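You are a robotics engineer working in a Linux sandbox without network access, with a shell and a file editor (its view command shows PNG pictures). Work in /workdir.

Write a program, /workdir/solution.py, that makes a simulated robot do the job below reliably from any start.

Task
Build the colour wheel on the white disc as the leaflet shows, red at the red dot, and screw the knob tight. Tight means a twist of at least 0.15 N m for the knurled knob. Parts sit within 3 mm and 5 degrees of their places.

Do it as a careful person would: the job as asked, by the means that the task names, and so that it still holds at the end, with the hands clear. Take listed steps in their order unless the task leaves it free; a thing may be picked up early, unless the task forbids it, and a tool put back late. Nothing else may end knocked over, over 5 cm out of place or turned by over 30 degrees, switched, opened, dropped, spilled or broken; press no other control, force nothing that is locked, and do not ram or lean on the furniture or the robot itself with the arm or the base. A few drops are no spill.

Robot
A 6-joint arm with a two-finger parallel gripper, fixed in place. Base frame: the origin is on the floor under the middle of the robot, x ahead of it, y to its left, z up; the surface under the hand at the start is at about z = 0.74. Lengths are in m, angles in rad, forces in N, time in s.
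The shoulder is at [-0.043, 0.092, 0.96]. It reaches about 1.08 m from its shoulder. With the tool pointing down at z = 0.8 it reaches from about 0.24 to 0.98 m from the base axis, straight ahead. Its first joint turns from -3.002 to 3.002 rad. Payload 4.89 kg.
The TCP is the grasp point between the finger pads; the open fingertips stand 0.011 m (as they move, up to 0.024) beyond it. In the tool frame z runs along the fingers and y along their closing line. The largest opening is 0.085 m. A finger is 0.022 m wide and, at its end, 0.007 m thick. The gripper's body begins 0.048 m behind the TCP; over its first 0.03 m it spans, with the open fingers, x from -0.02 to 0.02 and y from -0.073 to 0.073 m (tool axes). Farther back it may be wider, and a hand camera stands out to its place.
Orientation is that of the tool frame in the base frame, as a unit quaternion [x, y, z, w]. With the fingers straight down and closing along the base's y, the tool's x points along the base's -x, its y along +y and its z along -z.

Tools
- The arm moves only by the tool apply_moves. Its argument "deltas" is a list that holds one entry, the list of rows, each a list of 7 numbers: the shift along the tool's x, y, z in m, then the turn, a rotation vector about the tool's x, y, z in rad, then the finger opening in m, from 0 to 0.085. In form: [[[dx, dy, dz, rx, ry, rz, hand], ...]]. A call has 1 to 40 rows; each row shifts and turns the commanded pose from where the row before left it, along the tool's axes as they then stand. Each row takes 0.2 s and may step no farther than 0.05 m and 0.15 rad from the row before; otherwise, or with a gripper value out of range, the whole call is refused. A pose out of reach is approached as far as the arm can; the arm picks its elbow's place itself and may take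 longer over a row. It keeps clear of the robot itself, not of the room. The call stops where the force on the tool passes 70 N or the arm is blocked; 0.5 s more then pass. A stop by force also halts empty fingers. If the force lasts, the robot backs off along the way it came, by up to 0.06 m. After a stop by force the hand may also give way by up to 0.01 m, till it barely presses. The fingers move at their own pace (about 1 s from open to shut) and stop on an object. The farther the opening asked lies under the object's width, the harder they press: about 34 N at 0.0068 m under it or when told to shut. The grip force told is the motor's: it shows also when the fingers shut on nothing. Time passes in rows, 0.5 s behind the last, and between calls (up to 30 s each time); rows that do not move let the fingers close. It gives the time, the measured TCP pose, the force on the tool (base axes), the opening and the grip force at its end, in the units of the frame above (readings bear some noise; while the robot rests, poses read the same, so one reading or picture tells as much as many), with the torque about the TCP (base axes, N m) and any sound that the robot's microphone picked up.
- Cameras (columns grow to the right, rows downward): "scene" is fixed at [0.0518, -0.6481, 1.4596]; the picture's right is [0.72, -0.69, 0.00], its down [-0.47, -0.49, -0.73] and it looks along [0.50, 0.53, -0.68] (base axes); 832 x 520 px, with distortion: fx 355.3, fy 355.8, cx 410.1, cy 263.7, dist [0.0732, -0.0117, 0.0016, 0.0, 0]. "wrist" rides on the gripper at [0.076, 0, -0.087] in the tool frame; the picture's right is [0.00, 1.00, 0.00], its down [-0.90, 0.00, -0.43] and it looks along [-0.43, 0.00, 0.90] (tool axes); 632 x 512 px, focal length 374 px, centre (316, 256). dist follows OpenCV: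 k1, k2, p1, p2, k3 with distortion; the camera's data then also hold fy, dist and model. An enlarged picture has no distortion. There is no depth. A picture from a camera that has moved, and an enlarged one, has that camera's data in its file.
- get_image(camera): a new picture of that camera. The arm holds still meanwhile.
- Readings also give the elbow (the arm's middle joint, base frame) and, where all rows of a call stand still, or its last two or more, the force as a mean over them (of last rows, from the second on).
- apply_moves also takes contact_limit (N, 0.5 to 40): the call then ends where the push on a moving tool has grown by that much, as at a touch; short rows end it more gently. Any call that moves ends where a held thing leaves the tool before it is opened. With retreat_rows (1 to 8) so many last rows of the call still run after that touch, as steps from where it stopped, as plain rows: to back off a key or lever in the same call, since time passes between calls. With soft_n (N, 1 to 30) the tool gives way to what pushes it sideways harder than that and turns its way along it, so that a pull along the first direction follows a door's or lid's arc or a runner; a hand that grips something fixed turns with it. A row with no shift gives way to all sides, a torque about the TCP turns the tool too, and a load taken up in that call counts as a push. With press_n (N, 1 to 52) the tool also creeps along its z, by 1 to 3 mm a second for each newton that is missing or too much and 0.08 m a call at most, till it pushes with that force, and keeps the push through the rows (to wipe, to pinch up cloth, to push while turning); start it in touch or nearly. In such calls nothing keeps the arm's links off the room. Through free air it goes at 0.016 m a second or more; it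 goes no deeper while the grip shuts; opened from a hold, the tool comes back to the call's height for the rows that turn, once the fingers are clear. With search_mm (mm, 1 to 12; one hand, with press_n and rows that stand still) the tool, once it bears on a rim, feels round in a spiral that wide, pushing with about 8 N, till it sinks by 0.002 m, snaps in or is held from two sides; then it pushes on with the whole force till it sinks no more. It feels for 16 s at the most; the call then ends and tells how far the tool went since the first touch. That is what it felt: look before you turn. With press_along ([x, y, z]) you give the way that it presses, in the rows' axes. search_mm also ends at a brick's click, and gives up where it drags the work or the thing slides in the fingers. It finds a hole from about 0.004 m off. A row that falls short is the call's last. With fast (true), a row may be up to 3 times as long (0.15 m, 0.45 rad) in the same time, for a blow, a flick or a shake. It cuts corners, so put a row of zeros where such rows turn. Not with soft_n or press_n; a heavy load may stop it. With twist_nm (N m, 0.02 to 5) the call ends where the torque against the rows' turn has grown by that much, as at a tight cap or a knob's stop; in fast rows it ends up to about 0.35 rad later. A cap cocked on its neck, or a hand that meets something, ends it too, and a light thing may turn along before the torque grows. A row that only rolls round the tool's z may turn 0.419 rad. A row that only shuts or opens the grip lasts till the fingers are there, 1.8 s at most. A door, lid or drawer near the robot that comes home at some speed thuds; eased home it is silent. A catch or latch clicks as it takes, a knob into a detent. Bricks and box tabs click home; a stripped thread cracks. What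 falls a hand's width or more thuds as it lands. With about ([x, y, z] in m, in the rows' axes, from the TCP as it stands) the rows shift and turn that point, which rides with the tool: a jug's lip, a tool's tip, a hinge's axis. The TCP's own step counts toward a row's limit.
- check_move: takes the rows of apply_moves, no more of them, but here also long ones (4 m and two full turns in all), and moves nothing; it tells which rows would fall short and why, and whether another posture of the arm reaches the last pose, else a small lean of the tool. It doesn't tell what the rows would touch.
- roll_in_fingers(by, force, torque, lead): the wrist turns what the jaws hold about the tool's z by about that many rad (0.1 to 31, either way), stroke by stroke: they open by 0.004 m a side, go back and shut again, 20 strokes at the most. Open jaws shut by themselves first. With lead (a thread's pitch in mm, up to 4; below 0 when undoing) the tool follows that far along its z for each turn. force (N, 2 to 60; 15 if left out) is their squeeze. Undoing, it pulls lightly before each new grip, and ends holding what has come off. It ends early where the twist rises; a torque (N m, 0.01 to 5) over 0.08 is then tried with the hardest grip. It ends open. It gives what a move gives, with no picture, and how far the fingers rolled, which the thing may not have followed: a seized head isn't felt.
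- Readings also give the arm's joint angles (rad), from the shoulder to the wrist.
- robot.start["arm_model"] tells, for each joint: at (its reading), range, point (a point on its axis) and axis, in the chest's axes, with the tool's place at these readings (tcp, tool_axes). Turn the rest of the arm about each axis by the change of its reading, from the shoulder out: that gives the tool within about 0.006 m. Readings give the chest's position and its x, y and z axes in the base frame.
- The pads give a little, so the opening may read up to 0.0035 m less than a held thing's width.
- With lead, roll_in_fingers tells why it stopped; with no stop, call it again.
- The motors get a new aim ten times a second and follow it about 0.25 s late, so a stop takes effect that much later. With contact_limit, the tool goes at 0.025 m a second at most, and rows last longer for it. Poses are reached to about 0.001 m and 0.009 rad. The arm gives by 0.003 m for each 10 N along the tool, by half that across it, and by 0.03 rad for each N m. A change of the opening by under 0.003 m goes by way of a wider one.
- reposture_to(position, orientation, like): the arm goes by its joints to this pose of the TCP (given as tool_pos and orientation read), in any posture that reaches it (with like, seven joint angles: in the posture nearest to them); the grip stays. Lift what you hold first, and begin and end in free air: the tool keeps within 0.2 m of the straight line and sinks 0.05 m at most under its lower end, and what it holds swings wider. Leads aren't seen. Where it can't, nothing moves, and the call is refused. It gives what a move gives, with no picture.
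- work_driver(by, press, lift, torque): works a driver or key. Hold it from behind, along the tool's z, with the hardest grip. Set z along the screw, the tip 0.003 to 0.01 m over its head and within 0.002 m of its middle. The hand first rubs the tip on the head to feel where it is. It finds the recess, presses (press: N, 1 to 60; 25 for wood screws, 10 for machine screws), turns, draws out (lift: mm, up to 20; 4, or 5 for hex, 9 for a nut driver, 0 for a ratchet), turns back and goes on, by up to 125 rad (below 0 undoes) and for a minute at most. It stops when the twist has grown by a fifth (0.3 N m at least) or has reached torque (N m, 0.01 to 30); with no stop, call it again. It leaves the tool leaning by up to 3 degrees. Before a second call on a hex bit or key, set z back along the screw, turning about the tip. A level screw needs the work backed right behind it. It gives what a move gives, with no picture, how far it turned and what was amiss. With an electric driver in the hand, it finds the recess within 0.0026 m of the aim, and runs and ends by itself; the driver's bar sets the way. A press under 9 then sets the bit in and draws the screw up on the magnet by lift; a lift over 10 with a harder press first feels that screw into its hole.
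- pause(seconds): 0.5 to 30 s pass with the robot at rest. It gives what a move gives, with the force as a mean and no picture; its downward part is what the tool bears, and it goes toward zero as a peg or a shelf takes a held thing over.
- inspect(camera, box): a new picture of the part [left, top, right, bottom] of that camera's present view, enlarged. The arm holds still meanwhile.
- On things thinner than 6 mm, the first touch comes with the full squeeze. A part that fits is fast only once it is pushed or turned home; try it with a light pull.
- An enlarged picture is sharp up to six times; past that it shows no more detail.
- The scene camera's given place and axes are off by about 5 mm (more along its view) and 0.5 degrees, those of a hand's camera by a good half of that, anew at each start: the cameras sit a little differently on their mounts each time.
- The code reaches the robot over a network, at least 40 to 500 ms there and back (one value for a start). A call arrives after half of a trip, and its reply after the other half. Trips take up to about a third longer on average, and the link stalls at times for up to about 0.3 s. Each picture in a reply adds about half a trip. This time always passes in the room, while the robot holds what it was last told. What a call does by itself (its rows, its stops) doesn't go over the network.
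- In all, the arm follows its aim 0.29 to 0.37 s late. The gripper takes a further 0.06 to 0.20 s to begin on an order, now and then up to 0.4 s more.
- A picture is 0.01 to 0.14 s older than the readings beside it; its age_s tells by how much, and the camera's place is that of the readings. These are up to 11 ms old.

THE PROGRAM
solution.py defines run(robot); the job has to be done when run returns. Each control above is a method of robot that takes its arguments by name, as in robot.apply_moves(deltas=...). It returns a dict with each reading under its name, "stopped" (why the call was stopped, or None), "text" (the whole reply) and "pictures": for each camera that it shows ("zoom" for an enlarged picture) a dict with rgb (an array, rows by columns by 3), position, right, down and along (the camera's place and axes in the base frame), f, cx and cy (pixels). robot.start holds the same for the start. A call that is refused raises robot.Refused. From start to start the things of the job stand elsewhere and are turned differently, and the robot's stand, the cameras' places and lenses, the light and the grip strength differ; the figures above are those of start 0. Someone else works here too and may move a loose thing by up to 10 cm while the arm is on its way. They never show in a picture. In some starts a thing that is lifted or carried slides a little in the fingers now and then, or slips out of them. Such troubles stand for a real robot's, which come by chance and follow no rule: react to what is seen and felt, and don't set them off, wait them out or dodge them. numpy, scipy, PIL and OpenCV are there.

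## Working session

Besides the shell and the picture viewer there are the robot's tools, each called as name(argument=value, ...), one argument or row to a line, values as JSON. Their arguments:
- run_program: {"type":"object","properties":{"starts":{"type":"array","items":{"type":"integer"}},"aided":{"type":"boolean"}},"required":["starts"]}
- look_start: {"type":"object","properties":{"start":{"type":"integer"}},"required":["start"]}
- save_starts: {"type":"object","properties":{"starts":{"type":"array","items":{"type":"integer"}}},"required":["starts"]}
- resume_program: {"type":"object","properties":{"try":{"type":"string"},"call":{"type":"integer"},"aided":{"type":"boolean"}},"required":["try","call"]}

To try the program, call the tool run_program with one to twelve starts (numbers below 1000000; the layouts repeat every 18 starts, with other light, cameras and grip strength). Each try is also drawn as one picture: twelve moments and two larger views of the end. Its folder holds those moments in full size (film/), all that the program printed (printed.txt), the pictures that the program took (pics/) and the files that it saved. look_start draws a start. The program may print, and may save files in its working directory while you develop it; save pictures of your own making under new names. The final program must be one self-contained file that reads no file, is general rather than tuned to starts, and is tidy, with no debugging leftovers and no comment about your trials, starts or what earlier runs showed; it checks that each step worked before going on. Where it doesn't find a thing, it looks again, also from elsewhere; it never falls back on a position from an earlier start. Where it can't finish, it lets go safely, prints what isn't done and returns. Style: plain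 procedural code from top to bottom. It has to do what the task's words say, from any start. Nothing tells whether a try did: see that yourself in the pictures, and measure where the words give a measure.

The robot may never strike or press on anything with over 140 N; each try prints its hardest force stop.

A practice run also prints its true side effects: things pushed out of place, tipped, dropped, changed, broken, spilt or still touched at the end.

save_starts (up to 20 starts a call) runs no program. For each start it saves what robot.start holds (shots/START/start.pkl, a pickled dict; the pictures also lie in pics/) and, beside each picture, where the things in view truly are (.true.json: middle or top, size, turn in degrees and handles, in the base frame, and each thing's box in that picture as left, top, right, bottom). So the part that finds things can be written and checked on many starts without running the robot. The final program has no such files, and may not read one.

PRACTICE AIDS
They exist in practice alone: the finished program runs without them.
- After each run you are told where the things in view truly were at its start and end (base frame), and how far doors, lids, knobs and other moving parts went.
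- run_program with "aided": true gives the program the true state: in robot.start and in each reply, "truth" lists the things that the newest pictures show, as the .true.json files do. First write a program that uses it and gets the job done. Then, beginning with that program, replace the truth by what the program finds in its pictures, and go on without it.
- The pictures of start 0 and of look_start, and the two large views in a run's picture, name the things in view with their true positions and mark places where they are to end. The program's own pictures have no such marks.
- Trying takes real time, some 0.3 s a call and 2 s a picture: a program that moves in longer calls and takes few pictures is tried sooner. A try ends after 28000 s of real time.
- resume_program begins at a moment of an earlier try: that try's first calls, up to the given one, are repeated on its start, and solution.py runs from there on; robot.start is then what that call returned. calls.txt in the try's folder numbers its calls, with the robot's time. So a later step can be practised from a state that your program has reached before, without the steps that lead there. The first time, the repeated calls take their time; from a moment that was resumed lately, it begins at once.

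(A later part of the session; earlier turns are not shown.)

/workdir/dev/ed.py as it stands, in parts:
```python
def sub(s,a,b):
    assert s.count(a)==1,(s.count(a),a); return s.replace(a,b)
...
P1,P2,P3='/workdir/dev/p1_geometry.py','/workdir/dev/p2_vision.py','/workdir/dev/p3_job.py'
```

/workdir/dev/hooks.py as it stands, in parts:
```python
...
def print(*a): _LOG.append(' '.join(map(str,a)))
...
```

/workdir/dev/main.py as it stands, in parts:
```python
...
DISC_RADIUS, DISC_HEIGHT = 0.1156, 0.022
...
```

```bash
cd /workdir && sed -n 420,800p dev/main.py
```

```text
    if calibrate:
        spread = np.r_[spread, [0.003] * 3, [0.005] * 3]

    def pose_at(values):
        change = np.zeros(6)
        change[free] = (values * spread)[:len(free)]
        if calibrate:
            mount[:] = (values * spread)[len(free):]
        return pose @ make_pose(change[:3], rotation(change[3:]))

    def misses(values, edges):
        now = pose_at(values)
        return np.concatenate([((project(view, transform(now, points)) - targets) * normals).sum(axis=1)
                               for view, (points, normals, targets, _) in zip(views, edges)])

    values = np.zeros(len(spread))
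    for stage in (1.0, 0.7, 0.45, 0.3, 0.15):
        edges = [find_edges(view, shape, pose_at(values), mask, reach * stage)
                 for view, mask in zip(views, masks)]
        present = np.concatenate([found[3] for found in edges])
        if present.sum() < 15:
            return pose, 0.0
        scale = 0.4 + 1.5 * stage ** 2
        values = least_squares(lambda v: np.r_[misses(v, edges)[present], 0.3 * v], values,
                               loss="cauchy", f_scale=scale, max_nfev=15).x
    allowed = max(0.8, pixels_for(views[-1], pose, 0.0005))
    return pose_at(values), float((present & (np.abs(misses(values, edges)) < allowed)).mean())


def hsv(colours):
    return cv2.cvtColor(np.median(colours, axis=0).astype(np.float32)[None, None], cv2.COLOR_RGB2HSV)[0, 0]


def name_of(view, shape, pose):
    """Which part has this shape and the colour seen at this pose, if any."""
    rings = [BLOCK_OUTLINE * size for size in (0.4, 0.7, 0.88)] if shape is BLOCK else [circle(0.008, 16)]
    top = np.vstack([points_along(raised(ring, shape.height), 0.004)[0] for ring in rings])
    pixels = project(view, transform(pose, top))
    colours = sample(view.rgb, pixels)[sample(unhidden(view)[..., None], pixels)[:, 0] > 0]
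    if len(colours) < 0.4 * len(top):
        return None
    if shape is not BLOCK:
        return ("knob" if shape is KNOB else "pointer") if hsv(colours)[1] < 0.55 else None
    darker = colours[np.argsort(colours.sum(axis=1))[:len(colours) // 3]]  # these are not washed out
    hue, saturation, _ = hsv(darker)
    if min(saturation, hsv(colours)[1]) < 0.25:
        return None
    return min(HUES, key=lambda name: abs(wrap(hue - HUES[name], 360)))


def shows_underside(view, shape, pose):
    """Whether the face that is turned up bears the dark wall of a block's socket or the knob's collar."""
    x, y = np.meshgrid(*[np.arange(-0.018, 0.018, 0.0005)] * 2)
    face = transform(pose, np.stack([x, y, np.full_like(x, shape.height)], axis=-1))
    light = sample(view.rgb, project(view, face)).sum(axis=-1) + 0.01
    darkness = 1 - light / cv2.morphologyEx(light, cv2.MORPH_CLOSE, np.ones((11, 11)))
    return np.percentile(darkness[(np.hypot(x, y) > 0.0055) & (np.hypot(x, y) < 0.011)], 95) > 0.23


# ---------------------------------------------------------------- moving and looking

def note(job, reply):
    """Take over the readings of a reply. Gives the reason for a stop, if there was one."""
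    job.tool = job.aim = make_pose(reply["tool_pos"], Rotation.from_quat(reply["orientation"]).as_matrix())
    job.width, job.reply = reply["width"], reply
    return reply["stopped"]


def turn_between(start, end):
    return Rotation.from_matrix(start[:3, :3].T @ end[:3, :3]).as_rotvec()


def waypoints(start, end, step):
    """Poses on the straight way between two poses of the tool, with the wrist inside its range."""
    rolls, leans = np.array([roll_of(start), roll_of(end)]), np.array([lean_of(start), lean_of(end)])
    way = end[:3, 3] - start[:3, 3]
    spin = abs(wrap(arm_bearing(end) - arm_bearing(start)) - (rolls[1] - rolls[0]))
    count = int(max(np.linalg.norm(way) / step, (spin + np.linalg.norm(leans[1] - leans[0])) / 0.12)) + 1
    between = [tool_pose(start[:3, 3] + share * way, [1 - share, share] @ rolls, [1 - share, share] @ leans)
               for share in np.arange(1, count) / count]
    return [within_reach(pose) for pose in between] + [end]


def move(job, *targets, step=0.04, still=0, **options):
    """Go through the poses in rows of at most this length. Gives the reason for a stop.

    job.aim follows the commanded pose. After long rows the arm rests a few mm off it, so the
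    measured pose corrects it only after short ones.
    """
    rows, aim = [], job.aim
    for target in targets:
        for pose in waypoints(aim, target, step):
            turn, way = turn_between(aim, pose), pose[:3, 3] - aim[:3, 3]
            count = int(max(np.linalg.norm(turn) / 0.148, np.linalg.norm(way) / 0.049)) + 1
            for k in range(count):
                axes = aim[:3, :3] @ rotation(turn * k / count)
                rows.append([*(way @ axes / count).tolist(), *(turn / count).tolist(), job.opening])
            aim = pose
    rows += [[0.0] * 6 + [job.opening]] * still
    for first in range(0, len(rows), 40):
        stopped = note(job, job.robot.apply_moves(deltas=[rows[first:first + 40]], **options))
        if stopped:
            return stopped
    miss = job.tool[:3, 3] - aim[:3, 3]
    share = 1.0 if np.linalg.norm(miss) > 0.012 else 0.5 if step < 0.001 else 0.0
    job.aim = make_pose(aim[:3, 3] + share * miss, aim[:3, :3] @ rotation(share * turn_between(aim, job.tool)))
    return None


def set_fingers(job, opening):
    job.opening = float(np.clip(opening, 0.0, OPEN))
    move(job, still=2)


def align(job, target):
    """Creep onto a pose from just above it, again while the tool rests off it."""
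    for attempt in range(4):
        if move(job, shifted(target, 0.002 * UP), target, step=0.0008):
            return
        if attempt and np.linalg.norm(job.tool[:3, 3] - target[:3, 3]) < 0.001:
            return


def rise(job, z):
    """Lift the tool straight up to at least this height."""
    if job.aim[2, 3] < z - 0.002:
        move(job, within_reach(shifted(job.aim, (z - job.aim[2, 3]) * UP)), step=0.015)


def travel(job, target):
    """Take the hand to a pose: up clear of everything on the table, across and down."""
    z = job.table + 0.105
    if gap(job.tool, target) > 0.03 or abs(roll_of(job.tool) - roll_of(target)) > 0.3:
        rise(job, z)
        if target[2, 3] < z:
            move(job, within_reach(shifted(target, (z - target[2, 3]) * UP)))
    move(job, target, step=0.04 if target[2, 3] >= z else 0.015, still=1)


def bodies(name, pose):
    """Convex solids that make up a part at this pose."""
    return [transform(pose, solid) for solid in SHAPES[name].solids]


def look(job):
    picture = job.robot.get_image(camera="wrist")["pictures"]["wrist"]
    view = make_view(picture, job.mount, job.tool, job.width)
    if job.holding:
        view.load = bodies(job.holding, job.tool @ job.grip)
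    return view


def look_at(job, point, height, roll=0.0):
    """A picture from this height over the table, with the point in its free upper middle."""
    position = np.array([point[0], point[1], job.table + height - 0.087])
    position += tool_pose(position, roll)[:3, 0] * (0.33 * (height - 0.02) - 0.076)
    radius = np.hypot(*(position - SHOULDER)[:2])
    position += outward(position) * (np.clip(radius, 0.33, 0.87) - radius)
    if not job.holding:
        job.opening = OPEN
    travel(job, within_reach(tool_pose(position, roll)))
    return look(job)


# ---------------------------------------------------------------- finding the disc

def fit_disc(job, views, pose, free=FLAT, reach=0.004, calibrate=False):
    """Fit the disc with its dot, its boss, the pegs that are still bare and the parts that it bears."""
    loops, solids = list(DISC.loops), [BOSS] * ("pointer" not in job.fitted)
    solids += [transform(seat_in_disc(name), PEG) for name in HUES if name not in job.fitted]
    for name, place in job.fitted.items():
        loops += [transform(place, loop) for loop in SHAPES[name].loops]
        solids += bodies(name, place)
    shape = make_shape(DISC_HEIGHT, DISC_HEIGHT, [], loops, solids)
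    return fit(views, shape, pose, free, reach, calibrate=calibrate)


def disc_in(job, view, centre):
    """The disc's pose if the view shows it near this place, else None."""
    score, pose = match(view, DISC, centre, job.table, 0.28, 0.002, 1)[0]
    ring = raised(circle(DOT_OUT + 0.003, 360), DISC_HEIGHT)
    pixels = project(view, transform(pose, ring))
    colours = sample(view.rgb, pixels)
    redness = (colours[:, 0] - colours[:, 1] - np.abs(colours[:, 1] - colours[:, 2])
               ) * sample(unhidden(view)[..., None], pixels)[:, 0]
    redness = sum(np.roll(redness, shift) for shift in range(-3, 4)) / 7
    if score < 0.3 or redness.max() < 0.15:
        return None
    pose = pose @ flat_pose(0, 0, 0, np.radians(redness.argmax()))
    return pose if fit_disc(job, [view], pose, ANY, 0.007)[1] > 0.5 else None


def disc_guesses(job):
    """Places at which to look for the disc: its last one, what the fixed camera shows, then all round."""
    if job.disc is not None:
        yield job.disc[:3, 3]
    scene = make_view(job.robot.get_image(camera="scene")["pictures"]["scene"])
    for score, pose in match(scene, DISC, (0.3, 0.0), job.table, 1.0, 0.004, 3):
        if score > 0.4 and 0.35 < np.hypot(*(pose[:3, 3] - SHOULDER)[:2]) < 1.0:
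            yield pose[:3, 3]
    for bearing in np.radians([30, 5, -20, -45, 55, 80]):
        yield SHOULDER + 0.7 * heading(bearing)


def find_disc(job):
    for place in disc_guesses(job):
        for roll in (0.0, 1.2):
            view = look_at(job, place, 0.34, roll)
            pose = disc_in(job, view, place)
            if pose is not None:
                job.disc = pose
                return view
    raise RuntimeError("the disc was not found")


def view_disc(job, roll=0.0):
    """A close picture of the whole disc, whose pose is brought up to date from it."""
    for _ in range(3):
        view = look_at(job, job.disc[:3, 3], 0.25, roll)
        pose, agreement = fit_disc(job, [view], job.disc)
        if agreement > 0.55:
            job.disc = pose
            return view
        find_disc(job)
    raise RuntimeError("the disc could not be measured")


def touch_down(job, point, z, roll):
    """The height at which the shut fingers meet what is expected at this point and height."""
    job.opening = 0.0
    goal = tool_pose((point[0], point[1], z + tip_length(0.0)), roll)
    travel(job, shifted(goal, (job.table + STUD_TOP + 0.02 - z) * UP))
    touched = move(job, shifted(goal, -0.015 * UP), step=0.002, contact_limit=2.0)
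    height = job.tool[2, 3] - tip_length(0.0) + 0.0003
    rise(job, z + 0.06)
    return height if touched else None


def calibrate(job):
    """Feel how high the disc is; then find how the hand camera sits on its mount, from all round."""
    for _ in range(3):
        views = [find_disc(job)]
        ahead = outward(job.disc[:3, 3])
        top = touch_down(job, job.disc[:3, 3] - 0.095 * ahead, job.table + DISC_HEIGHT, np.pi / 2)
        if top is None:
            continue
        job.table = job.disc[2, 3] = top - DISC_HEIGHT
        for side, height, roll in ((0.06, 0.21, 1.7), (0.08, 0.23, 0.0), (-0.08, 0.23, 0.0), (-0.06, 0.21, -1.7)):
            views.append(look_at(job, job.disc[:3, 3] + side * np.cross(UP, ahead), height, roll))
        pose, agreement = fit_disc(job, views, job.disc, reach=0.012, calibrate=True)
        if agreement > 0.85:
            job.disc = pose
            return
        job.mount[:] = 0
    raise RuntimeError("the hand camera could not be calibrated on the disc")


# ---------------------------------------------------------------- finding the loose parts

def parts_in(job, views, centre, half):
    """The parts not yet fitted that the views show lying flat on the table, as {name: pose}."""
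    wanted, found = [name for name in PARTS if name not in job.fitted], []
    for shape, step, count, least in ((BLOCK, 0.0017, 12, 0.5), (POINTER, 0.0015, 3, 0.35), (KNOB, 0.001, 8, 0.45)):
        for view in views * any(SHAPES[name] is shape for name in wanted):
            for score, pose in match(view, shape, centre, job.table, half, step, count):
                if score > least and gap(pose, job.disc) > DISC_RADIUS and in_work_area(job, pose):
                    pose, agreement = fit([view], shape, pose, FLAT if shape.period else (0, 1), 0.003)
                    name = name_of(view, shape, pose)
                    if agreement > 0.6 and name in wanted:
                        found.append((score + agreement, name, pose))
    return {name: pose for _, name, pose in sorted(found, key=lambda candidate: candidate[0])}


def find_leaflet(job, views):
    """Where the leaflet stands, found from its white foot: a frame at the foot's middle, and its width."""
    grids, labs, seen = map(np.array, zip(*[from_above(view, job.disc[:3, 3], job.table, 0.45, 0.003)
                                            for view in views]))
    grid, radius = grids[0], np.linalg.norm(grids[0] - job.disc[:3, 3], axis=-1)
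    white, table = (np.median(labs[(seen > 0) & where], axis=0)
                    for where in (radius < 0.1, (radius > 0.14) & (radius < 0.35)))
    whiter = np.linalg.norm((labs - white) * [0.5, 1, 1], axis=-1) < np.linalg.norm((labs - table) * [0.5, 1, 1], axis=-1)
    votes = (np.where(whiter, 1, -1) * seen).sum(axis=0) * (radius > DISC_RADIUS + 0.02)
    _, labels, stats, _ = cv2.connectedComponentsWithStats((votes > 0).astype(np.uint8))
    large = (votes > 0) & (stats[labels, cv2.CC_STAT_AREA] > 400)
    if not large.any():
        raise RuntimeError("the leaflet was not found")
    paper = grid[labels == labels[large][radius[large].argmin()]] - job.disc[:3, 3]
    back = max(np.radians(np.arange(360)), key=lambda angle: np.percentile(paper @ heading(angle), 0.5))
    depth, side = paper @ heading(back), paper @ heading(back + np.pi / 2)
    side = side[depth < depth.min() + 0.03]
    foot = job.disc[:3, 3] + depth.min() * heading(back) + (side.min() + side.max()) / 2 * heading(back + np.pi / 2)
    return SimpleNamespace(frame=flat_pose(*foot, back), width=np.ptp(side))


def in_work_area(job, pose):
    """Whether a pose is near the disc, and not just a drawing on the leaflet."""
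    depth, side, _ = transform(np.linalg.inv(job.leaflet.frame), pose[:3, 3])
    return gap(pose, job.disc) < 0.5 and (depth < 0 or abs(side) > job.leaflet.width / 2 + depth)


def depth_in_area(job, point):
    """How far a point lies inside the stretch of table that the disc and the parts first took up."""
    return cv2.pointPolygonTest(job.area, (float(point[0]), float(point[1])), True)


def stations(job):
    """Places round the disc from which to look over the table."""
    ahead = outward(job.disc[:3, 3])
    return [job.disc[:3, 3] + forward * ahead + side * np.cross(UP, ahead)
            for forward, side in ((-0.06, 0), (-0.06, 0.25), (-0.25, 0.15), (-0.25, -0.15), (0, -0.25), (0.1, -0.3))]


def survey(job):
    """Note where the leaflet stands and where the parts lie."""
    views = [look_at(job, place, 0.42) for place in stations(job)]
    job.leaflet = find_leaflet(job, views)
    job.loose = parts_in(job, views, job.disc[:3, 3], 0.5)
    job.area = cv2.convexHull(np.float32([pose[:2, 3] for pose in [job.disc, *job.loose.values()]]))


def sloping_matches(view, shape, point):
    """The best (score, pose) of the shape near this point on each of a number of sloping planes."""
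    found = []
    for tilt, count in ((0, 1), (17, 6), (34, 10), (51, 12)):
        for angle in np.arange(count) * 2 * np.pi / count:
            plane = make_pose(point, rotation(np.radians(tilt) * heading(angle)))
            back = np.linalg.inv(plane)
            turned = SimpleNamespace(**{**vars(view), "camera": back @ view.camera, "tool": back @ view.tool})
            score, pose = match(turned, shape, (0, 0), -shape.level, 0.065, 0.0015, 1, within=0.02)[0]
            found.append((score, plane @ pose))
    return found


def edgewise_matches(job, view, name, centre):
    """Poses of a part standing on edge, where the view shows such an outline among the known things."""
    if name not in EDGEWISE:
        return []
    length, width, level = EDGEWISE[name]
    outline = make_shape(level, level, [rectangle(-length, length, -width, width)], [], period=np.pi)
    known = [solid for other, pose in job.loose.items() for solid in bodies(other, pose)]
    known.append(transform(job.disc, prism(circle(DISC_RADIUS), 0, DISC_HEIGHT)))
    found = match(SimpleNamespace(**{**vars(view), "load": known}), outline, centre, job.table, 0.16, 0.001, 8)
    poses = [pose @ stance for score, pose in found if score > 0.25 for stance in stances(SHAPES[name])]
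    return poses + [turned_over(SHAPES[name], pose) for pose in poses]


def fallen_part(job, views, name, centre, facing):
    """The pose of a part that lies tilted, on other things or on edge near this place, or None.

    A block on edge looks much the same both ways round, and is taken to face about as it last did.
    """
    shape, points, rough, guesses = SHAPES[name], obstacles(job, name), [], []

    def plausible(pose):
        middle = transform(pose, shape.height / 2 * UP)
        buried = (points[np.linalg.norm(points[:, :2] - middle[:2], axis=1) < 0.008, 2] > middle[2] + 0.004).any()
        if buried or (shape is BLOCK and on_edge(pose) and facing @ pose[:3, 2] < -0.5):
            return False
        return (in_work_area(job, pose) and depth_in_area(job, middle) > -0.125
                and sum(name_of(view, shape, pose) == name for view in views) >= 2)

    for view in views:
        guesses += filter(plausible, edgewise_matches(job, view, name, centre))
        for height in (0.005, 0.02, 0.035):
            found = match(view, shape, centre, job.table + height, 0.16, 0.0015, 12)
            rough += [(score, pose, view) for score, pose in found if plausible(pose)]
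    for _, pose, view in sorted(rough, key=lambda found: -found[0])[:5]:
        sloping = sloping_matches(view, shape, transform(pose, shape.level * UP))
        guesses += [pose for _, pose in sorted(sloping, key=lambda found: -found[0])[:4]]
    fits = [fit(views, shape, fit(views, shape, pose, ANY, 0.008)[0], ANY) for pose in guesses]
    for pose, _ in sorted((found for found in fits if plausible(found[0])), key=lambda found: -found[1])[:4]:
        fits += [fit(views, shape, pose @ flat_pose(*nudge), ANY) for nudge in 0.003 * np.r_[np.eye(3), -np.eye(3)]]
    for pose, agreement in sorted(fits, key=lambda found: -found[1]):
        lowest = np.vstack(bodies(name, pose))[:, 2].min() - job.table
        if agreement > 0.58 and -0.003 < lowest < 0.06 and plausible(pose):
            return pose
    return None


def locate(job, name):
    """Look for a loose part anew: round its last place, then over the whole table."""
```

```bash
cd /workdir && sed -n 800,1230p dev/main.py
```

```text
    """Look for a loose part anew: round its last place, then over the whole table."""
    last = job.loose.pop(name, None)
    places = [(last[:3, 3], 0.28)] if last is not None else []
    for place, height in places + [(place, 0.38) for place in stations(job)]:
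        views = []
        for roll in (0.0, 1.6, -1.6):
            views.append(look_at(job, place, height, roll))
            job.loose.update(parts_in(job, views[-1:], place, height))
            if name in job.loose:
                return
        pose = fallen_part(job, views, name, place, UP if last is None else last[:3, 2])
        if pose is not None:
            job.loose[name] = pose
            return
    raise RuntimeError(f"the {name} part was not found")


# ---------------------------------------------------------------- choosing a grip

def obstacles(job, skip):
    """Points on the tops of everything on the table but the named part."""
    tops = [raised(circle(radius, 90), DISC_HEIGHT) for radius in np.arange(0.026, 0.117, 0.01)]
    tops += [raised(circle(BOSS_RADIUS, 12), BOSS_TOP), raised(circle(0.003, 4), STUD_TOP)]
    tops += [transform(seat_in_disc(name), PEG) for name in HUES]
    points = [transform(job.disc, np.vstack(tops))]
    poses = {**job.loose, **{name: job.disc @ seat_in_disc(name) for name in job.fitted}}
    for name, pose in poses.items():
        if name != skip:
            for solid in bodies(name, pose):
                top = solid[len(solid) // 2:]
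                points += [points_along(top, 0.004)[0], points_along((top + top.mean(axis=0)) / 2, 0.006)[0], top]
    depth, side = np.meshgrid(np.arange(0, 0.135, 0.006), np.linspace(-0.5, 0.5, 40) * job.leaflet.width)
    points.append(transform(job.leaflet.frame, np.c_[depth.ravel(), side.ravel(), 2 * depth.ravel()]))
    return np.vstack(points)


def clearance(tool, opening, points):
    """The least distance between the hand and the points, negative where it would hit them."""
    local = transform(np.linalg.inv(tool), points)[:, None]
    local = local[np.linalg.norm(local[:, 0], axis=1) < 0.34]
    boxes = np.array(finger_boxes(opening) + BODY_BOXES)
    outside = np.maximum(boxes[:, ::2] - local, local - boxes[:, 1::2])
    distance = np.linalg.norm(np.maximum(outside, 0), axis=-1) + np.minimum(outside.max(axis=-1), 0)
    return distance.min(initial=0.1)


def footing(job, name):
    """The frame in which the holds for a loose part are given: its own, unless it has tumbled."""
    pose = job.loose[name]
    if on_edge(pose):
        middle = transform(pose, SHAPES[name].height / 2 * UP)
        foot = max(job.table, np.vstack(bodies(name, pose))[:, 2].min())
        return flat_pose(*middle[:2], foot, np.arctan2(pose[0, 2], -pose[1, 2]))
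    return pose if pose[2, 2] > 0 else turned_over(SHAPES[name], pose)


def holds(name, pose):
    """Ways to take hold of a part: (cost, middle, yaw, width, opening, fingertips' height, exact).

    An exact hold leaves the part square in the hand; the others serve only to move it.
    """
    if on_edge(pose) and name == "knob":
        return ([(0, (0, 0), yaw, 0.0275, 0.045, 0.008, False) for yaw in (-np.pi / 2, np.pi / 2)]
                + [(2, (0, 0), yaw, KNOB_HEIGHT, 0.028, 0.008, False) for yaw in (0, np.pi)])
    if on_edge(pose):
        return [(0, (0, 0), yaw, BLOCK_HEIGHT, opening, 0.025, False) for yaw in (0, np.pi) for opening in (0.03, 0.04)]
    if name == "knob":
        return [(0, (0, 0), yaw, 0.0275, 0.040, 0.003, True) for yaw in np.arange(12) * np.pi / 6]
    if name == "pointer":
        return [(k % 2 * 0.3, (0, 0), k * np.pi / 3, 0.022, 0.034, 0.0058, True) for k in range(6)]
    ways = []
    for flip in (0, np.pi):
        ways += [(abs(x) * 50, (x, 0), flip, BLOCK_WIDTH, 0.063, 0.004, True) for x in (0, -0.003, 0.003)]
        for skew, low in product(np.radians([0, -8, 8, -16, 16]), (0.002, 0.007)):
            cost = 1 + 4 * abs(skew) + 100 * low
            ways += [(cost + 50 * abs(x), (x, 0), flip + skew, BLOCK_WIDTH, 0.063 + 0.05 * abs(skew), low, False)
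                     for x in (0, -0.009, 0.009)]
            ways += [(cost + 0.5, (0.0054 * side, 0.013), flip - side * np.radians(67.5) + skew,
                      0.069, OPEN, low, False) for side in (-1, 1)]
    return ways


def grip_pose(pose, way, lean):
    """The tool's pose for a hold, leant about the fingers' closing line."""
    _, middle, yaw, width, _, low, _ = way
    tips = flat_pose(*middle, low + 0.011 * abs(np.sin(lean)), yaw) @ flat_pose(0.01 * np.sin(lean), 0, 0)
    axes = DOWN @ rotation((0, -lean, 0))
    return pose @ tips @ make_pose(-tip_length(width) * axes[:, 2], axes)


def seat_goal(job, name, grip, shift=(0.0, 0.0, 0.0)):
    """The tool's pose that puts a part, held so, in its place (or this far from it)."""
    seat, period = shifted(job.disc @ seat_in_disc(name), shift), SHAPES[name].period or np.pi / 18
    turns = np.arange(0, 2 * np.pi - 0.01, period)
    goals = [seat @ flat_pose(0, 0, 0, turn) @ np.linalg.inv(grip) for turn in turns]
    return within_reach(min(goals, key=lambda goal: abs(roll_of(goal))), seat[:3, 3] + 0.004 * UP)


def plan_grip(job, name):
    """The best hold for a loose part: its way and lean, and whether it can go straight to its place.

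    A part that lies upside down is best held at a slant, from which it can be stood on edge.
    """
    pose, base, points, plans = job.loose[name], footing(job, name), obstacles(job, name), []
    flat = pose[2, 3] < job.table + 0.002 and tilt_of(pose) < 0.04
    upside_down = pose[2, 2] < 0 and not on_edge(pose)
    for way in holds(name, pose):
        tools = {lean: grip_pose(base, way, lean) for lean in MOST_LEAN * np.arange(-15, 16) / 15}
        leans = [lean for lean, tool in tools.items() if spare_reach(tool) > 0.003 and tilt_of(tool) < 1.2 * MOST_LEAN]
        if not leans or (name, way[1:3]) in job.failed:
            continue
        least = min(leans, key=lambda lean: tilt_of(tools[lean]) + 0.5 * abs(lean))
        for lean in {least, leans[0]} if upside_down else {least}:
            tool = tools[lean]
            if abs(roll_of(tool)) > ROLL_LIMIT - 0.3 * tilt_of(tool):
                continue
            seat_roll = abs(roll_of(seat_goal(job, name, np.linalg.inv(tool) @ pose))) if flat else np.inf
            direct = way[6] and lean == 0 and seat_roll < ROLL_LIMIT
            hand = np.vstack([transform(tool, box_corners(box)) for box in finger_boxes(way[3]) + BODY_BOXES])
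            room = min(clearance(tool, way[4], points), 10 * (hand[:, 2].min() - job.table))
            cost = (way[0] + 3 * tilt_of(tool) + 0.1 * abs(roll_of(tool)) + (0.1 * seat_roll if direct else 2)
                    + 20 * max(0, 0.012 - room) + 1500 * max(0, 0.002 - room) + 8 * upside_down * lean)
            plans.append((cost, way, lean, direct))
    if not plans:
        raise RuntimeError(f"the {name} part lies out of the hand's reach")
    return min(plans, key=lambda plan: plan[0])[1:]


# ---------------------------------------------------------------- picking up and setting down

def still_held(job):
    """Whether the part is still between the fingers; if not, it counts as loose about where it fell."""
    if job.holding and (job.width < job.held_width - 0.006 or "left the tool" in (job.reply["stopped"] or "")):
        print(f"the {job.holding} part slipped out of the fingers")
        job.loose[job.holding], job.holding = job.tool @ job.grip, None
    return job.holding is not None


def let_go(job):
    set_fingers(job, job.width + 0.009)
    job.holding = None


def measure(view, name, expected, of_load=False):
    """A part's pose near the expected one, tilted or sunk only where that plainly fits better."""
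    shape = SHAPES[name]
    spin = () if shape is KNOB else (5,)
    flat = fit([view], shape, expected, (0, 1, *spin), 0.005, of_load)
    free = max((fit([view], shape, shifted(expected, -drop * UP), (0, 1, 2, 3, 4, *spin), 0.006, of_load)
                for drop in (0.0, 0.003, 0.006)), key=lambda found: found[1])
    return free if free[1] > flat[1] + (0.15 if shape is KNOB else 0.08) else flat


def pick_up(job, name):
    """Grip a loose part where a last look shows it. Gives whether the hold is fit for assembly.

    Afterwards job.holding tells whether anything was gripped at all.
    """
    way, lean, direct = plan_grip(job, name)
    planned, base = job.loose[name], footing(job, name)
    job.opening = OPEN
    travel(job, within_reach(shifted(grip_pose(base, way, lean), 0.04 * base[:3, 2])))
    view = look(job)
    pose, agreement = measure(view, name, planned)
    if agreement < (0.45 if on_edge(planned) else 0.6) or name_of(view, SHAPES[name], pose) != name:
        locate(job, name)
        return False
    job.loose[name] = pose
    if name != "pointer" and not on_edge(pose) and shows_underside(view, SHAPES[name], pose):
        print(f"the {name} part lies upside down")
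        job.loose[name] = turned_over(SHAPES[name], pose @ flat_pose(0, 0, COLLAR_HEIGHT * (name == "knob")))
        way, lean, direct = plan_grip(job, name)
        travel(job, within_reach(shifted(grip_pose(footing(job, name), way, lean), 0.04 * pose[:3, 2])))
    elif abs(pose[2, 3] - planned[2, 3]) > 0.004 or np.linalg.norm(turn_between(planned, pose)) > 0.1:
        return False

    base = footing(job, name)
    goal = grip_pose(base, way, lean)
    above = within_reach(shifted(goal, 0.017 * base[:3, 2]))
    job.opening = way[4]
    move(job, above, step=0.008, still=2)
    align(job, above)
    blocked = move(job, goal, step=0.002, contact_limit=5.0)
    if not blocked:
        set_fingers(job, way[3] - 0.012)
    if blocked or not -0.004 < job.width - way[3] < (0.0025 if direct else 0.014):
        print(f"the fingers did not get hold of the {name} part")
        set_fingers(job, way[4])
        job.failed.append((name, way[1:3]))
        locate(job, name)
        return False
    job.holding, job.held_width = name, job.width
    job.grip = np.linalg.inv(job.tool) @ job.loose.pop(name)
    if direct:
        job.grip[1, 3] = 0.0  # the fingers have centred it
    job.failed.clear()
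    return direct


def free_spot(job):
    """A pose of the tool that sets the held part down clear of the rest and in easy reach.

    The part is turned as nearly the right way up as the hand's lean allows.
    """
    part, points, back = job.tool @ job.grip, obstacles(job, job.holding), -job.tool[:3, 2]
    turn = swing(back, part[:3, 2] if angle_between(back, part[:3, 2]) < 3.4 * MOST_LEAN else -part[:3, 2])
    lean = min(np.linalg.norm(turn), MOST_LEAN + 0.05)
    level = rotation(swing(rotation(turn * lean / max(np.linalg.norm(turn), 1e-6)) @ back, UP)) @ part[:3, :3]
    height = job.table - np.vstack(bodies(job.holding, make_pose(0, level)))[:, 2].min()
    yaws = [np.copysign(0.7, roll_of(job.tool))] if lean < 0.1 else np.radians([0, -60, 60, -120, 120, 180])
    spots = []
    for x in np.arange(job.area[..., 0].min(), job.area[..., 0].max(), 0.02):
        for y in np.arange(job.area[..., 1].min(), job.area[..., 1].max(), 0.02):
            spot = np.array([x, y, job.table])
            if depth_in_area(job, spot) > -0.02 and 0.42 < np.hypot(*(spot - SHOULDER)[:2]) < 0.88:
                room = np.linalg.norm(points[:, :2] - spot[:2], axis=1).min()
                wanted = 0.1 if lean > MOST_LEAN else 0.07
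                spots.append((np.linalg.norm(spot - part[:3, 3]) + 15 * max(0, wanted - room), x, y))
    goals = []
    for (cost, x, y), yaw in product(sorted(spots)[:40], yaws):
        bearing = np.cross(outward(part[:3, 3]), outward((x, y)))[2]
        goal = make_pose((x, y, height), rotation((bearing + yaw) * UP) @ level) @ np.linalg.inv(job.grip)
        cost += 0.05 * abs(yaw) + 60 * max(0, 0.008 - clearance(goal, job.width + 0.01, points))
        beyond = abs(roll_of(goal)) > ROLL_LIMIT - 0.3 * tilt_of(goal) or spare_reach(goal) < 0.02
        goals.append((cost + 5 * beyond, goal))
    return min(goals, key=lambda goal: goal[0])[1]


def carry(job, goal, **options):
    """Take the held part to a pose of the tool or just over it, as low as the things on the way allow."""
    points, path, heights = obstacles(job, job.holding), [job.aim] + waypoints(job.aim, goal, 0.02), []
    for tool in path:
        middle, load = (tool @ job.grip)[:2, 3], np.vstack(bodies(job.holding, tool @ job.grip))
        radius = np.linalg.norm(load[:, :2] - middle, axis=1).max() + 0.012
        near = np.linalg.norm(points[:, :2] - middle, axis=1) < radius
        lift = points[near, 2].max(initial=job.table + DISC_HEIGHT) + 0.01 - load[:, 2].min()
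        while clearance(shifted(tool, lift * UP), job.width, points) < 0.006:
            lift += 0.004
        heights.append(tool[2, 3] + lift)
    heights[-1] = max(heights[-1], goal[2, 3])
    path = [within_reach(shifted(tool, (z - tool[2, 3]) * UP))
            for tool, z in zip(path, maximum_filter1d(heights, 3))]
    move(job, path[0], step=0.012)
    if still_held(job):
        move(job, *path[1:], step=0.03, **options)


def lay_down(job):
    """Lay the held part on a free spot of the table."""
    name, goal = job.holding, free_spot(job)
    carry(job, goal)
    if still_held(job):
        move(job, shifted(goal, -0.012 * UP), step=0.004, contact_limit=4.0)
        job.loose[name] = job.tool @ job.grip
        let_go(job)
        move(job, within_reach(shifted(job.aim, -0.06 * job.aim[:3, 2])), step=0.01)


# ---------------------------------------------------------------- putting parts in their places

def bring_to_seat(job, name, height):
    """Carry the held part to this height over its place, by feel while the bare disc may have been moved."""
    goal = seat_goal(job, name, job.grip, height * UP)
    carry(job, goal, **({} if job.fitted else {"contact_limit": 5.0}))
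    if still_held(job):
        move(job, goal, step=0.004, still=1, contact_limit=5.0)


def hover(job, name, height):
    """Bring the part over its place and measure both there. Gives whether all is set to put it in."""
    for _ in range(3):
        bring_to_seat(job, name, height)
        if not still_held(job):
            return False
        view = look(job)
        pose, agreement = measure(view, name, job.tool @ job.grip, of_load=True)
        if agreement < 0.65:
            return False
        job.grip, view.load = np.linalg.inv(job.tool) @ pose, bodies(name, pose)
        pose, agreement = fit_disc(job, [view], job.disc)
        if agreement > 0.48:
            job.disc = pose
            goal = seat_goal(job, name, job.grip)
            return (tilt_of(job.grip) < np.radians(4) and abs(roll_of(goal)) < ROLL_LIMIT + 0.1
                    and clearance(goal, job.width, obstacles(job, name)) > 0.0005)
        find_disc(job)
    return False


def height_over_seat(job, name):
    return (job.tool @ job.grip)[2, 3] - (job.disc @ seat_in_disc(name))[2, 3]


def press(job, **options):
    note(job, job.robot.apply_moves(deltas=[[[0.0] * 6 + [job.opening]] * 12], **options))


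def turn_true(job):
    """Turn the seated pointer back to its place, as its hub can turn in the fingers on the way down."""
    view, expected = look(job), job.tool @ job.grip
    pose, agreement = max((fit([view], POINTER, expected @ flat_pose(0, 0, 0, turn), of_load=True)
                           for turn in (0.0, -0.2, 0.2)), key=lambda found: found[1])
    turn = wrap(yaw_of(job.disc) - yaw_of(pose), POINTER.period)
    if agreement > 0.65 and abs(turn) > np.radians(1.5):
        move(job, job.aim @ job.grip @ flat_pose(0, 0, 0, turn) @ np.linalg.inv(job.grip), still=2)


def put_in(job, name):
    """Lower the held part onto its peg or the stud and let go. Gives whether it went down."""
    if name in HUES:
        rim, rest, height = PEG_HEIGHT, 0.0012, 0.028
    else:
        rim = STUD_TOP - seat_in_disc(name)[2, 3]
        rest, height = (0.0015 if name == "pointer" else rim - 0.004), rim + 0.012
    for attempt in range(3):
        if not hover(job, name, height):
            return False
        blocked = None
        if name in HUES:  # come in from a little outside, where the neighbours leave more room
            out = (job.disc @ seat_in_disc(name))[:3, 1] * 0.004
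            move(job, seat_goal(job, name, job.grip, out + 0.019 * UP), step=0.005)
            blocked = move(job, seat_goal(job, name, job.grip, out + 0.013 * UP), step=0.003, contact_limit=4.0)
        if not blocked:
            align(job, seat_goal(job, name, job.grip, (rim + 0.003) * UP))
            move(job, seat_goal(job, name, job.grip, -0.002 * UP), step=0.002, contact_limit=7.0)
        if still_held(job) and rest < height_over_seat(job, name) < rim + 0.002:
            press(job, press_n=10.0)
        if attempt and still_held(job) and rim - 0.003 < height_over_seat(job, name) < rim + 0.002:
            press(job, press_n=7.0, search_mm=3.5)
        if not still_held(job):
            return False
        if height_over_seat(job, name) < rest:
            if name == "pointer":
                turn_true(job)
            let_go(job)
            return True
    return False


def seen_in_place(job, name, view):
    """Whether the view shows a part in its place on the disc; notes just where it sits."""
    shape, seat = SHAPES[name], job.disc @ seat_in_disc(name)
    top = make_shape(shape.height, shape.level, [], shape.loops, shape.solids * (name == "pointer"))
    pose, agreement = fit([view], top, seat, FLAT if shape.period else (0, 1), 0.004)
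    if (agreement < 0.55 or name_of(view, shape, pose) != name
            or gap(pose, seat) > 0.0025 or abs(wrap(yaw_of(pose) - yaw_of(seat))) > np.radians(3.5)):
        return False
    job.fitted[name] = np.linalg.inv(job.disc) @ pose
    return True


def fit_part(job, name):
    """Get one part from the table into its place, whatever goes amiss on the way."""
    for _ in range(16):
        if name not in job.loose:
            locate(job, name)
        direct = pick_up(job, name)
        if not job.holding:
            continue
        if direct and put_in(job, name):
            if name == "knob":
                return
            job.fitted[name] = seat_in_disc(name)
            if any(seen_in_place(job, name, view_disc(job, roll)) for roll in (0.0, 1.4)):
                return
            print(f"the {name} part does not sit in its place")
            del job.fitted[name]
            job.loose[name] = job.disc @ seat_in_disc(name)
        if still_held(job):
            lay_down(job)
        locate(job, name)
    raise RuntimeError(f"the {name} part could not be put in its place")


def tighten(job):
    """Run the knob down the thread and twist it tight, then feel that it lies on the pointer."""
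    for _ in range(4):
        stopped = note(job, job.robot.roll_in_fingers(by=25.0, torque=SNUG_TWIST, lead=KNOB_LEAD))
        job.opening = job.width
        if stopped and "torque asked for" in stopped:
            break
    else:
        raise RuntimeError("the knob's twist did not rise")
    for _ in range(2):  # short strokes, as the fingers or the disc may slide first
        note(job, job.robot.roll_in_fingers(by=0.3, torque=FINAL_TWIST, lead=KNOB_LEAD))
    rise(job, job.table + 0.12)
    expected = (job.disc @ seat_in_disc("knob"))[2, 3] + KNOB_HEIGHT
    top = touch_down(job, job.disc[:3, 3], expected, 0.0)
    if top is None or abs(top - expected) > 0.002:
        raise RuntimeError("the knob is not right down on the pointer")
    job.fitted["knob"] = seat_in_disc("knob")


def check_wheel(job):
    """Look the finished wheel over; a part that no view shows in its place does not count as fitted."""
    unseen = PARTS[:-1]
    for roll in (0.0, 1.4, -1.4):
        view = view_disc(job, roll)
        unseen = [name for name in unseen if not seen_in_place(job, name, view)]
        if not unseen:
            return
    for name in unseen:
        del job.fitted[name]
    raise RuntimeError("parts have left their places")


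def withdraw(job):
    """Lay down what the hand still holds and take it clear of the work."""
    if still_held(job):
        lay_down(job)
    set_fingers(job, job.width + 0.009)
    rise(job, job.table + 0.2)


def run(robot):
    job = SimpleNamespace(robot=robot, table=TABLE, mount=np.zeros(6), opening=OPEN, holding=None, grip=None,
                          held_width=0.0, disc=None, leaflet=None, area=None, loose={}, fitted={}, failed=[])
    note(job, robot.start)
    try:
        calibrate(job)
        survey(job)
        for name in PARTS:
            fit_part(job, name)
        tighten(job)
        check_wheel(job)
        print("the wheel is built and the knob is tight")
    except (RuntimeError, robot.Refused) as trouble:
        print(f"stopped: {trouble}; not done: {', '.join(name for name in PARTS if name not in job.fitted)}")
    withdraw(job)
```

```bash
cd /workdir && awk 'length>120 {print FILENAME": "FNR": "$0}' dev/p*.py; python3 - <<'E'
import ast,collections
src=open('dev/main.py').read()
t=ast.parse(src)
defs=set()
for n in t.body:
    if isinstance(n,ast.FunctionDef): defs.add(n.name)
    elif isinstance(n,ast.Assign):
        for tg in n.targets:
            for x in ast.walk(tg):
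                if isinstance(x,ast.Name): defs.add(x.id)
    elif isinstance(n,(ast.Import,ast.ImportFrom)):
        for a in n.names: defs.add(a.asname or a.name)
loads=collections.Counter(x.id for x in ast.walk(t) if isinstance(x,ast.Name) and isinstance(x.ctx,ast.Load))
print('unused top:',[d for d in defs if not loads[d]])
for f in t.body:
    if isinstance(f,ast.FunctionDef):
        st={x.id for x in ast.walk(f) if isinstance(x,ast.Name) and isinstance(x.ctx,ast.Store)}|{a.arg for a in f.args.args}
        ld={x.id for x in ast.walk(f) if isinstance(x,ast.Name) and isinstance(x.ctx,ast.Load)}
        u=st-ld-{'_'}
        if u: print(f.name,u)
E
cat dev/b.sh; cat dev/ed.py
```

```text
dev/p3_job.py: 224:     whiter = np.linalg.norm((labs - white) * [0.5, 1, 1], axis=-1) < np.linalg.norm((labs - table) * [0.5, 1, 1], axis=-1)
unused top: ['run']
cd /workdir; cat dev/p1_geometry.py dev/p2_vision.py dev/p3_job.py > dev/main.py; cat dev/main.py dev/hooks.py > solution.py; python3 -c "import ast;ast.parse(open('solution.py').read())"; python3 -m pyflakes dev/main.py 2>/dev/null
true
def sub(s,a,b):
    assert s.count(a)==1,(s.count(a),a); return s.replace(a,b)
def between(s,a,b,new):
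    i=s.index(a); j=s.index(b,i); return s[:i]+new+s[j:]
P1,P2,P3='/workdir/dev/p1_geometry.py','/workdir/dev/p2_vision.py','/workdir/dev/p3_job.py'
```

```bash
cd /workdir && python3 - <<'E'
exec(open('dev/ed.py').read())
s=open(P3).read()
s=sub(s,"""    whiter = np.linalg.norm((labs - white) * [0.5, 1, 1], axis=-1) < np.linalg.norm((labs - table) * [0.5, 1, 1], axis=-1)
    votes = (np.where(whiter, 1, -1) * seen).sum(axis=0) * (radius > DISC_RADIUS + 0.02)
""","""    to_white, to_table = (np.linalg.norm((labs - colour) * [0.5, 1, 1], axis=-1) for colour in (white, table))
    votes = (np.where(to_white < to_table, 1, -1) * seen).sum(axis=0) * (radius > DISC_RADIUS + 0.02)
""")
open(P3,'w').write(s)
E
sh dev/b.sh; cp dev/main.py solution.py; awk 'length>120' solution.py | wc -l; tail -5 solution.py
```

```text
0
        check_wheel(job)
        print("the wheel is built and the knob is tight")
    except (RuntimeError, robot.Refused) as trouble:
        print(f"stopped: {trouble}; not done: {', '.join(name for name in PARTS if name not in job.fitted)}")
    withdraw(job)
```

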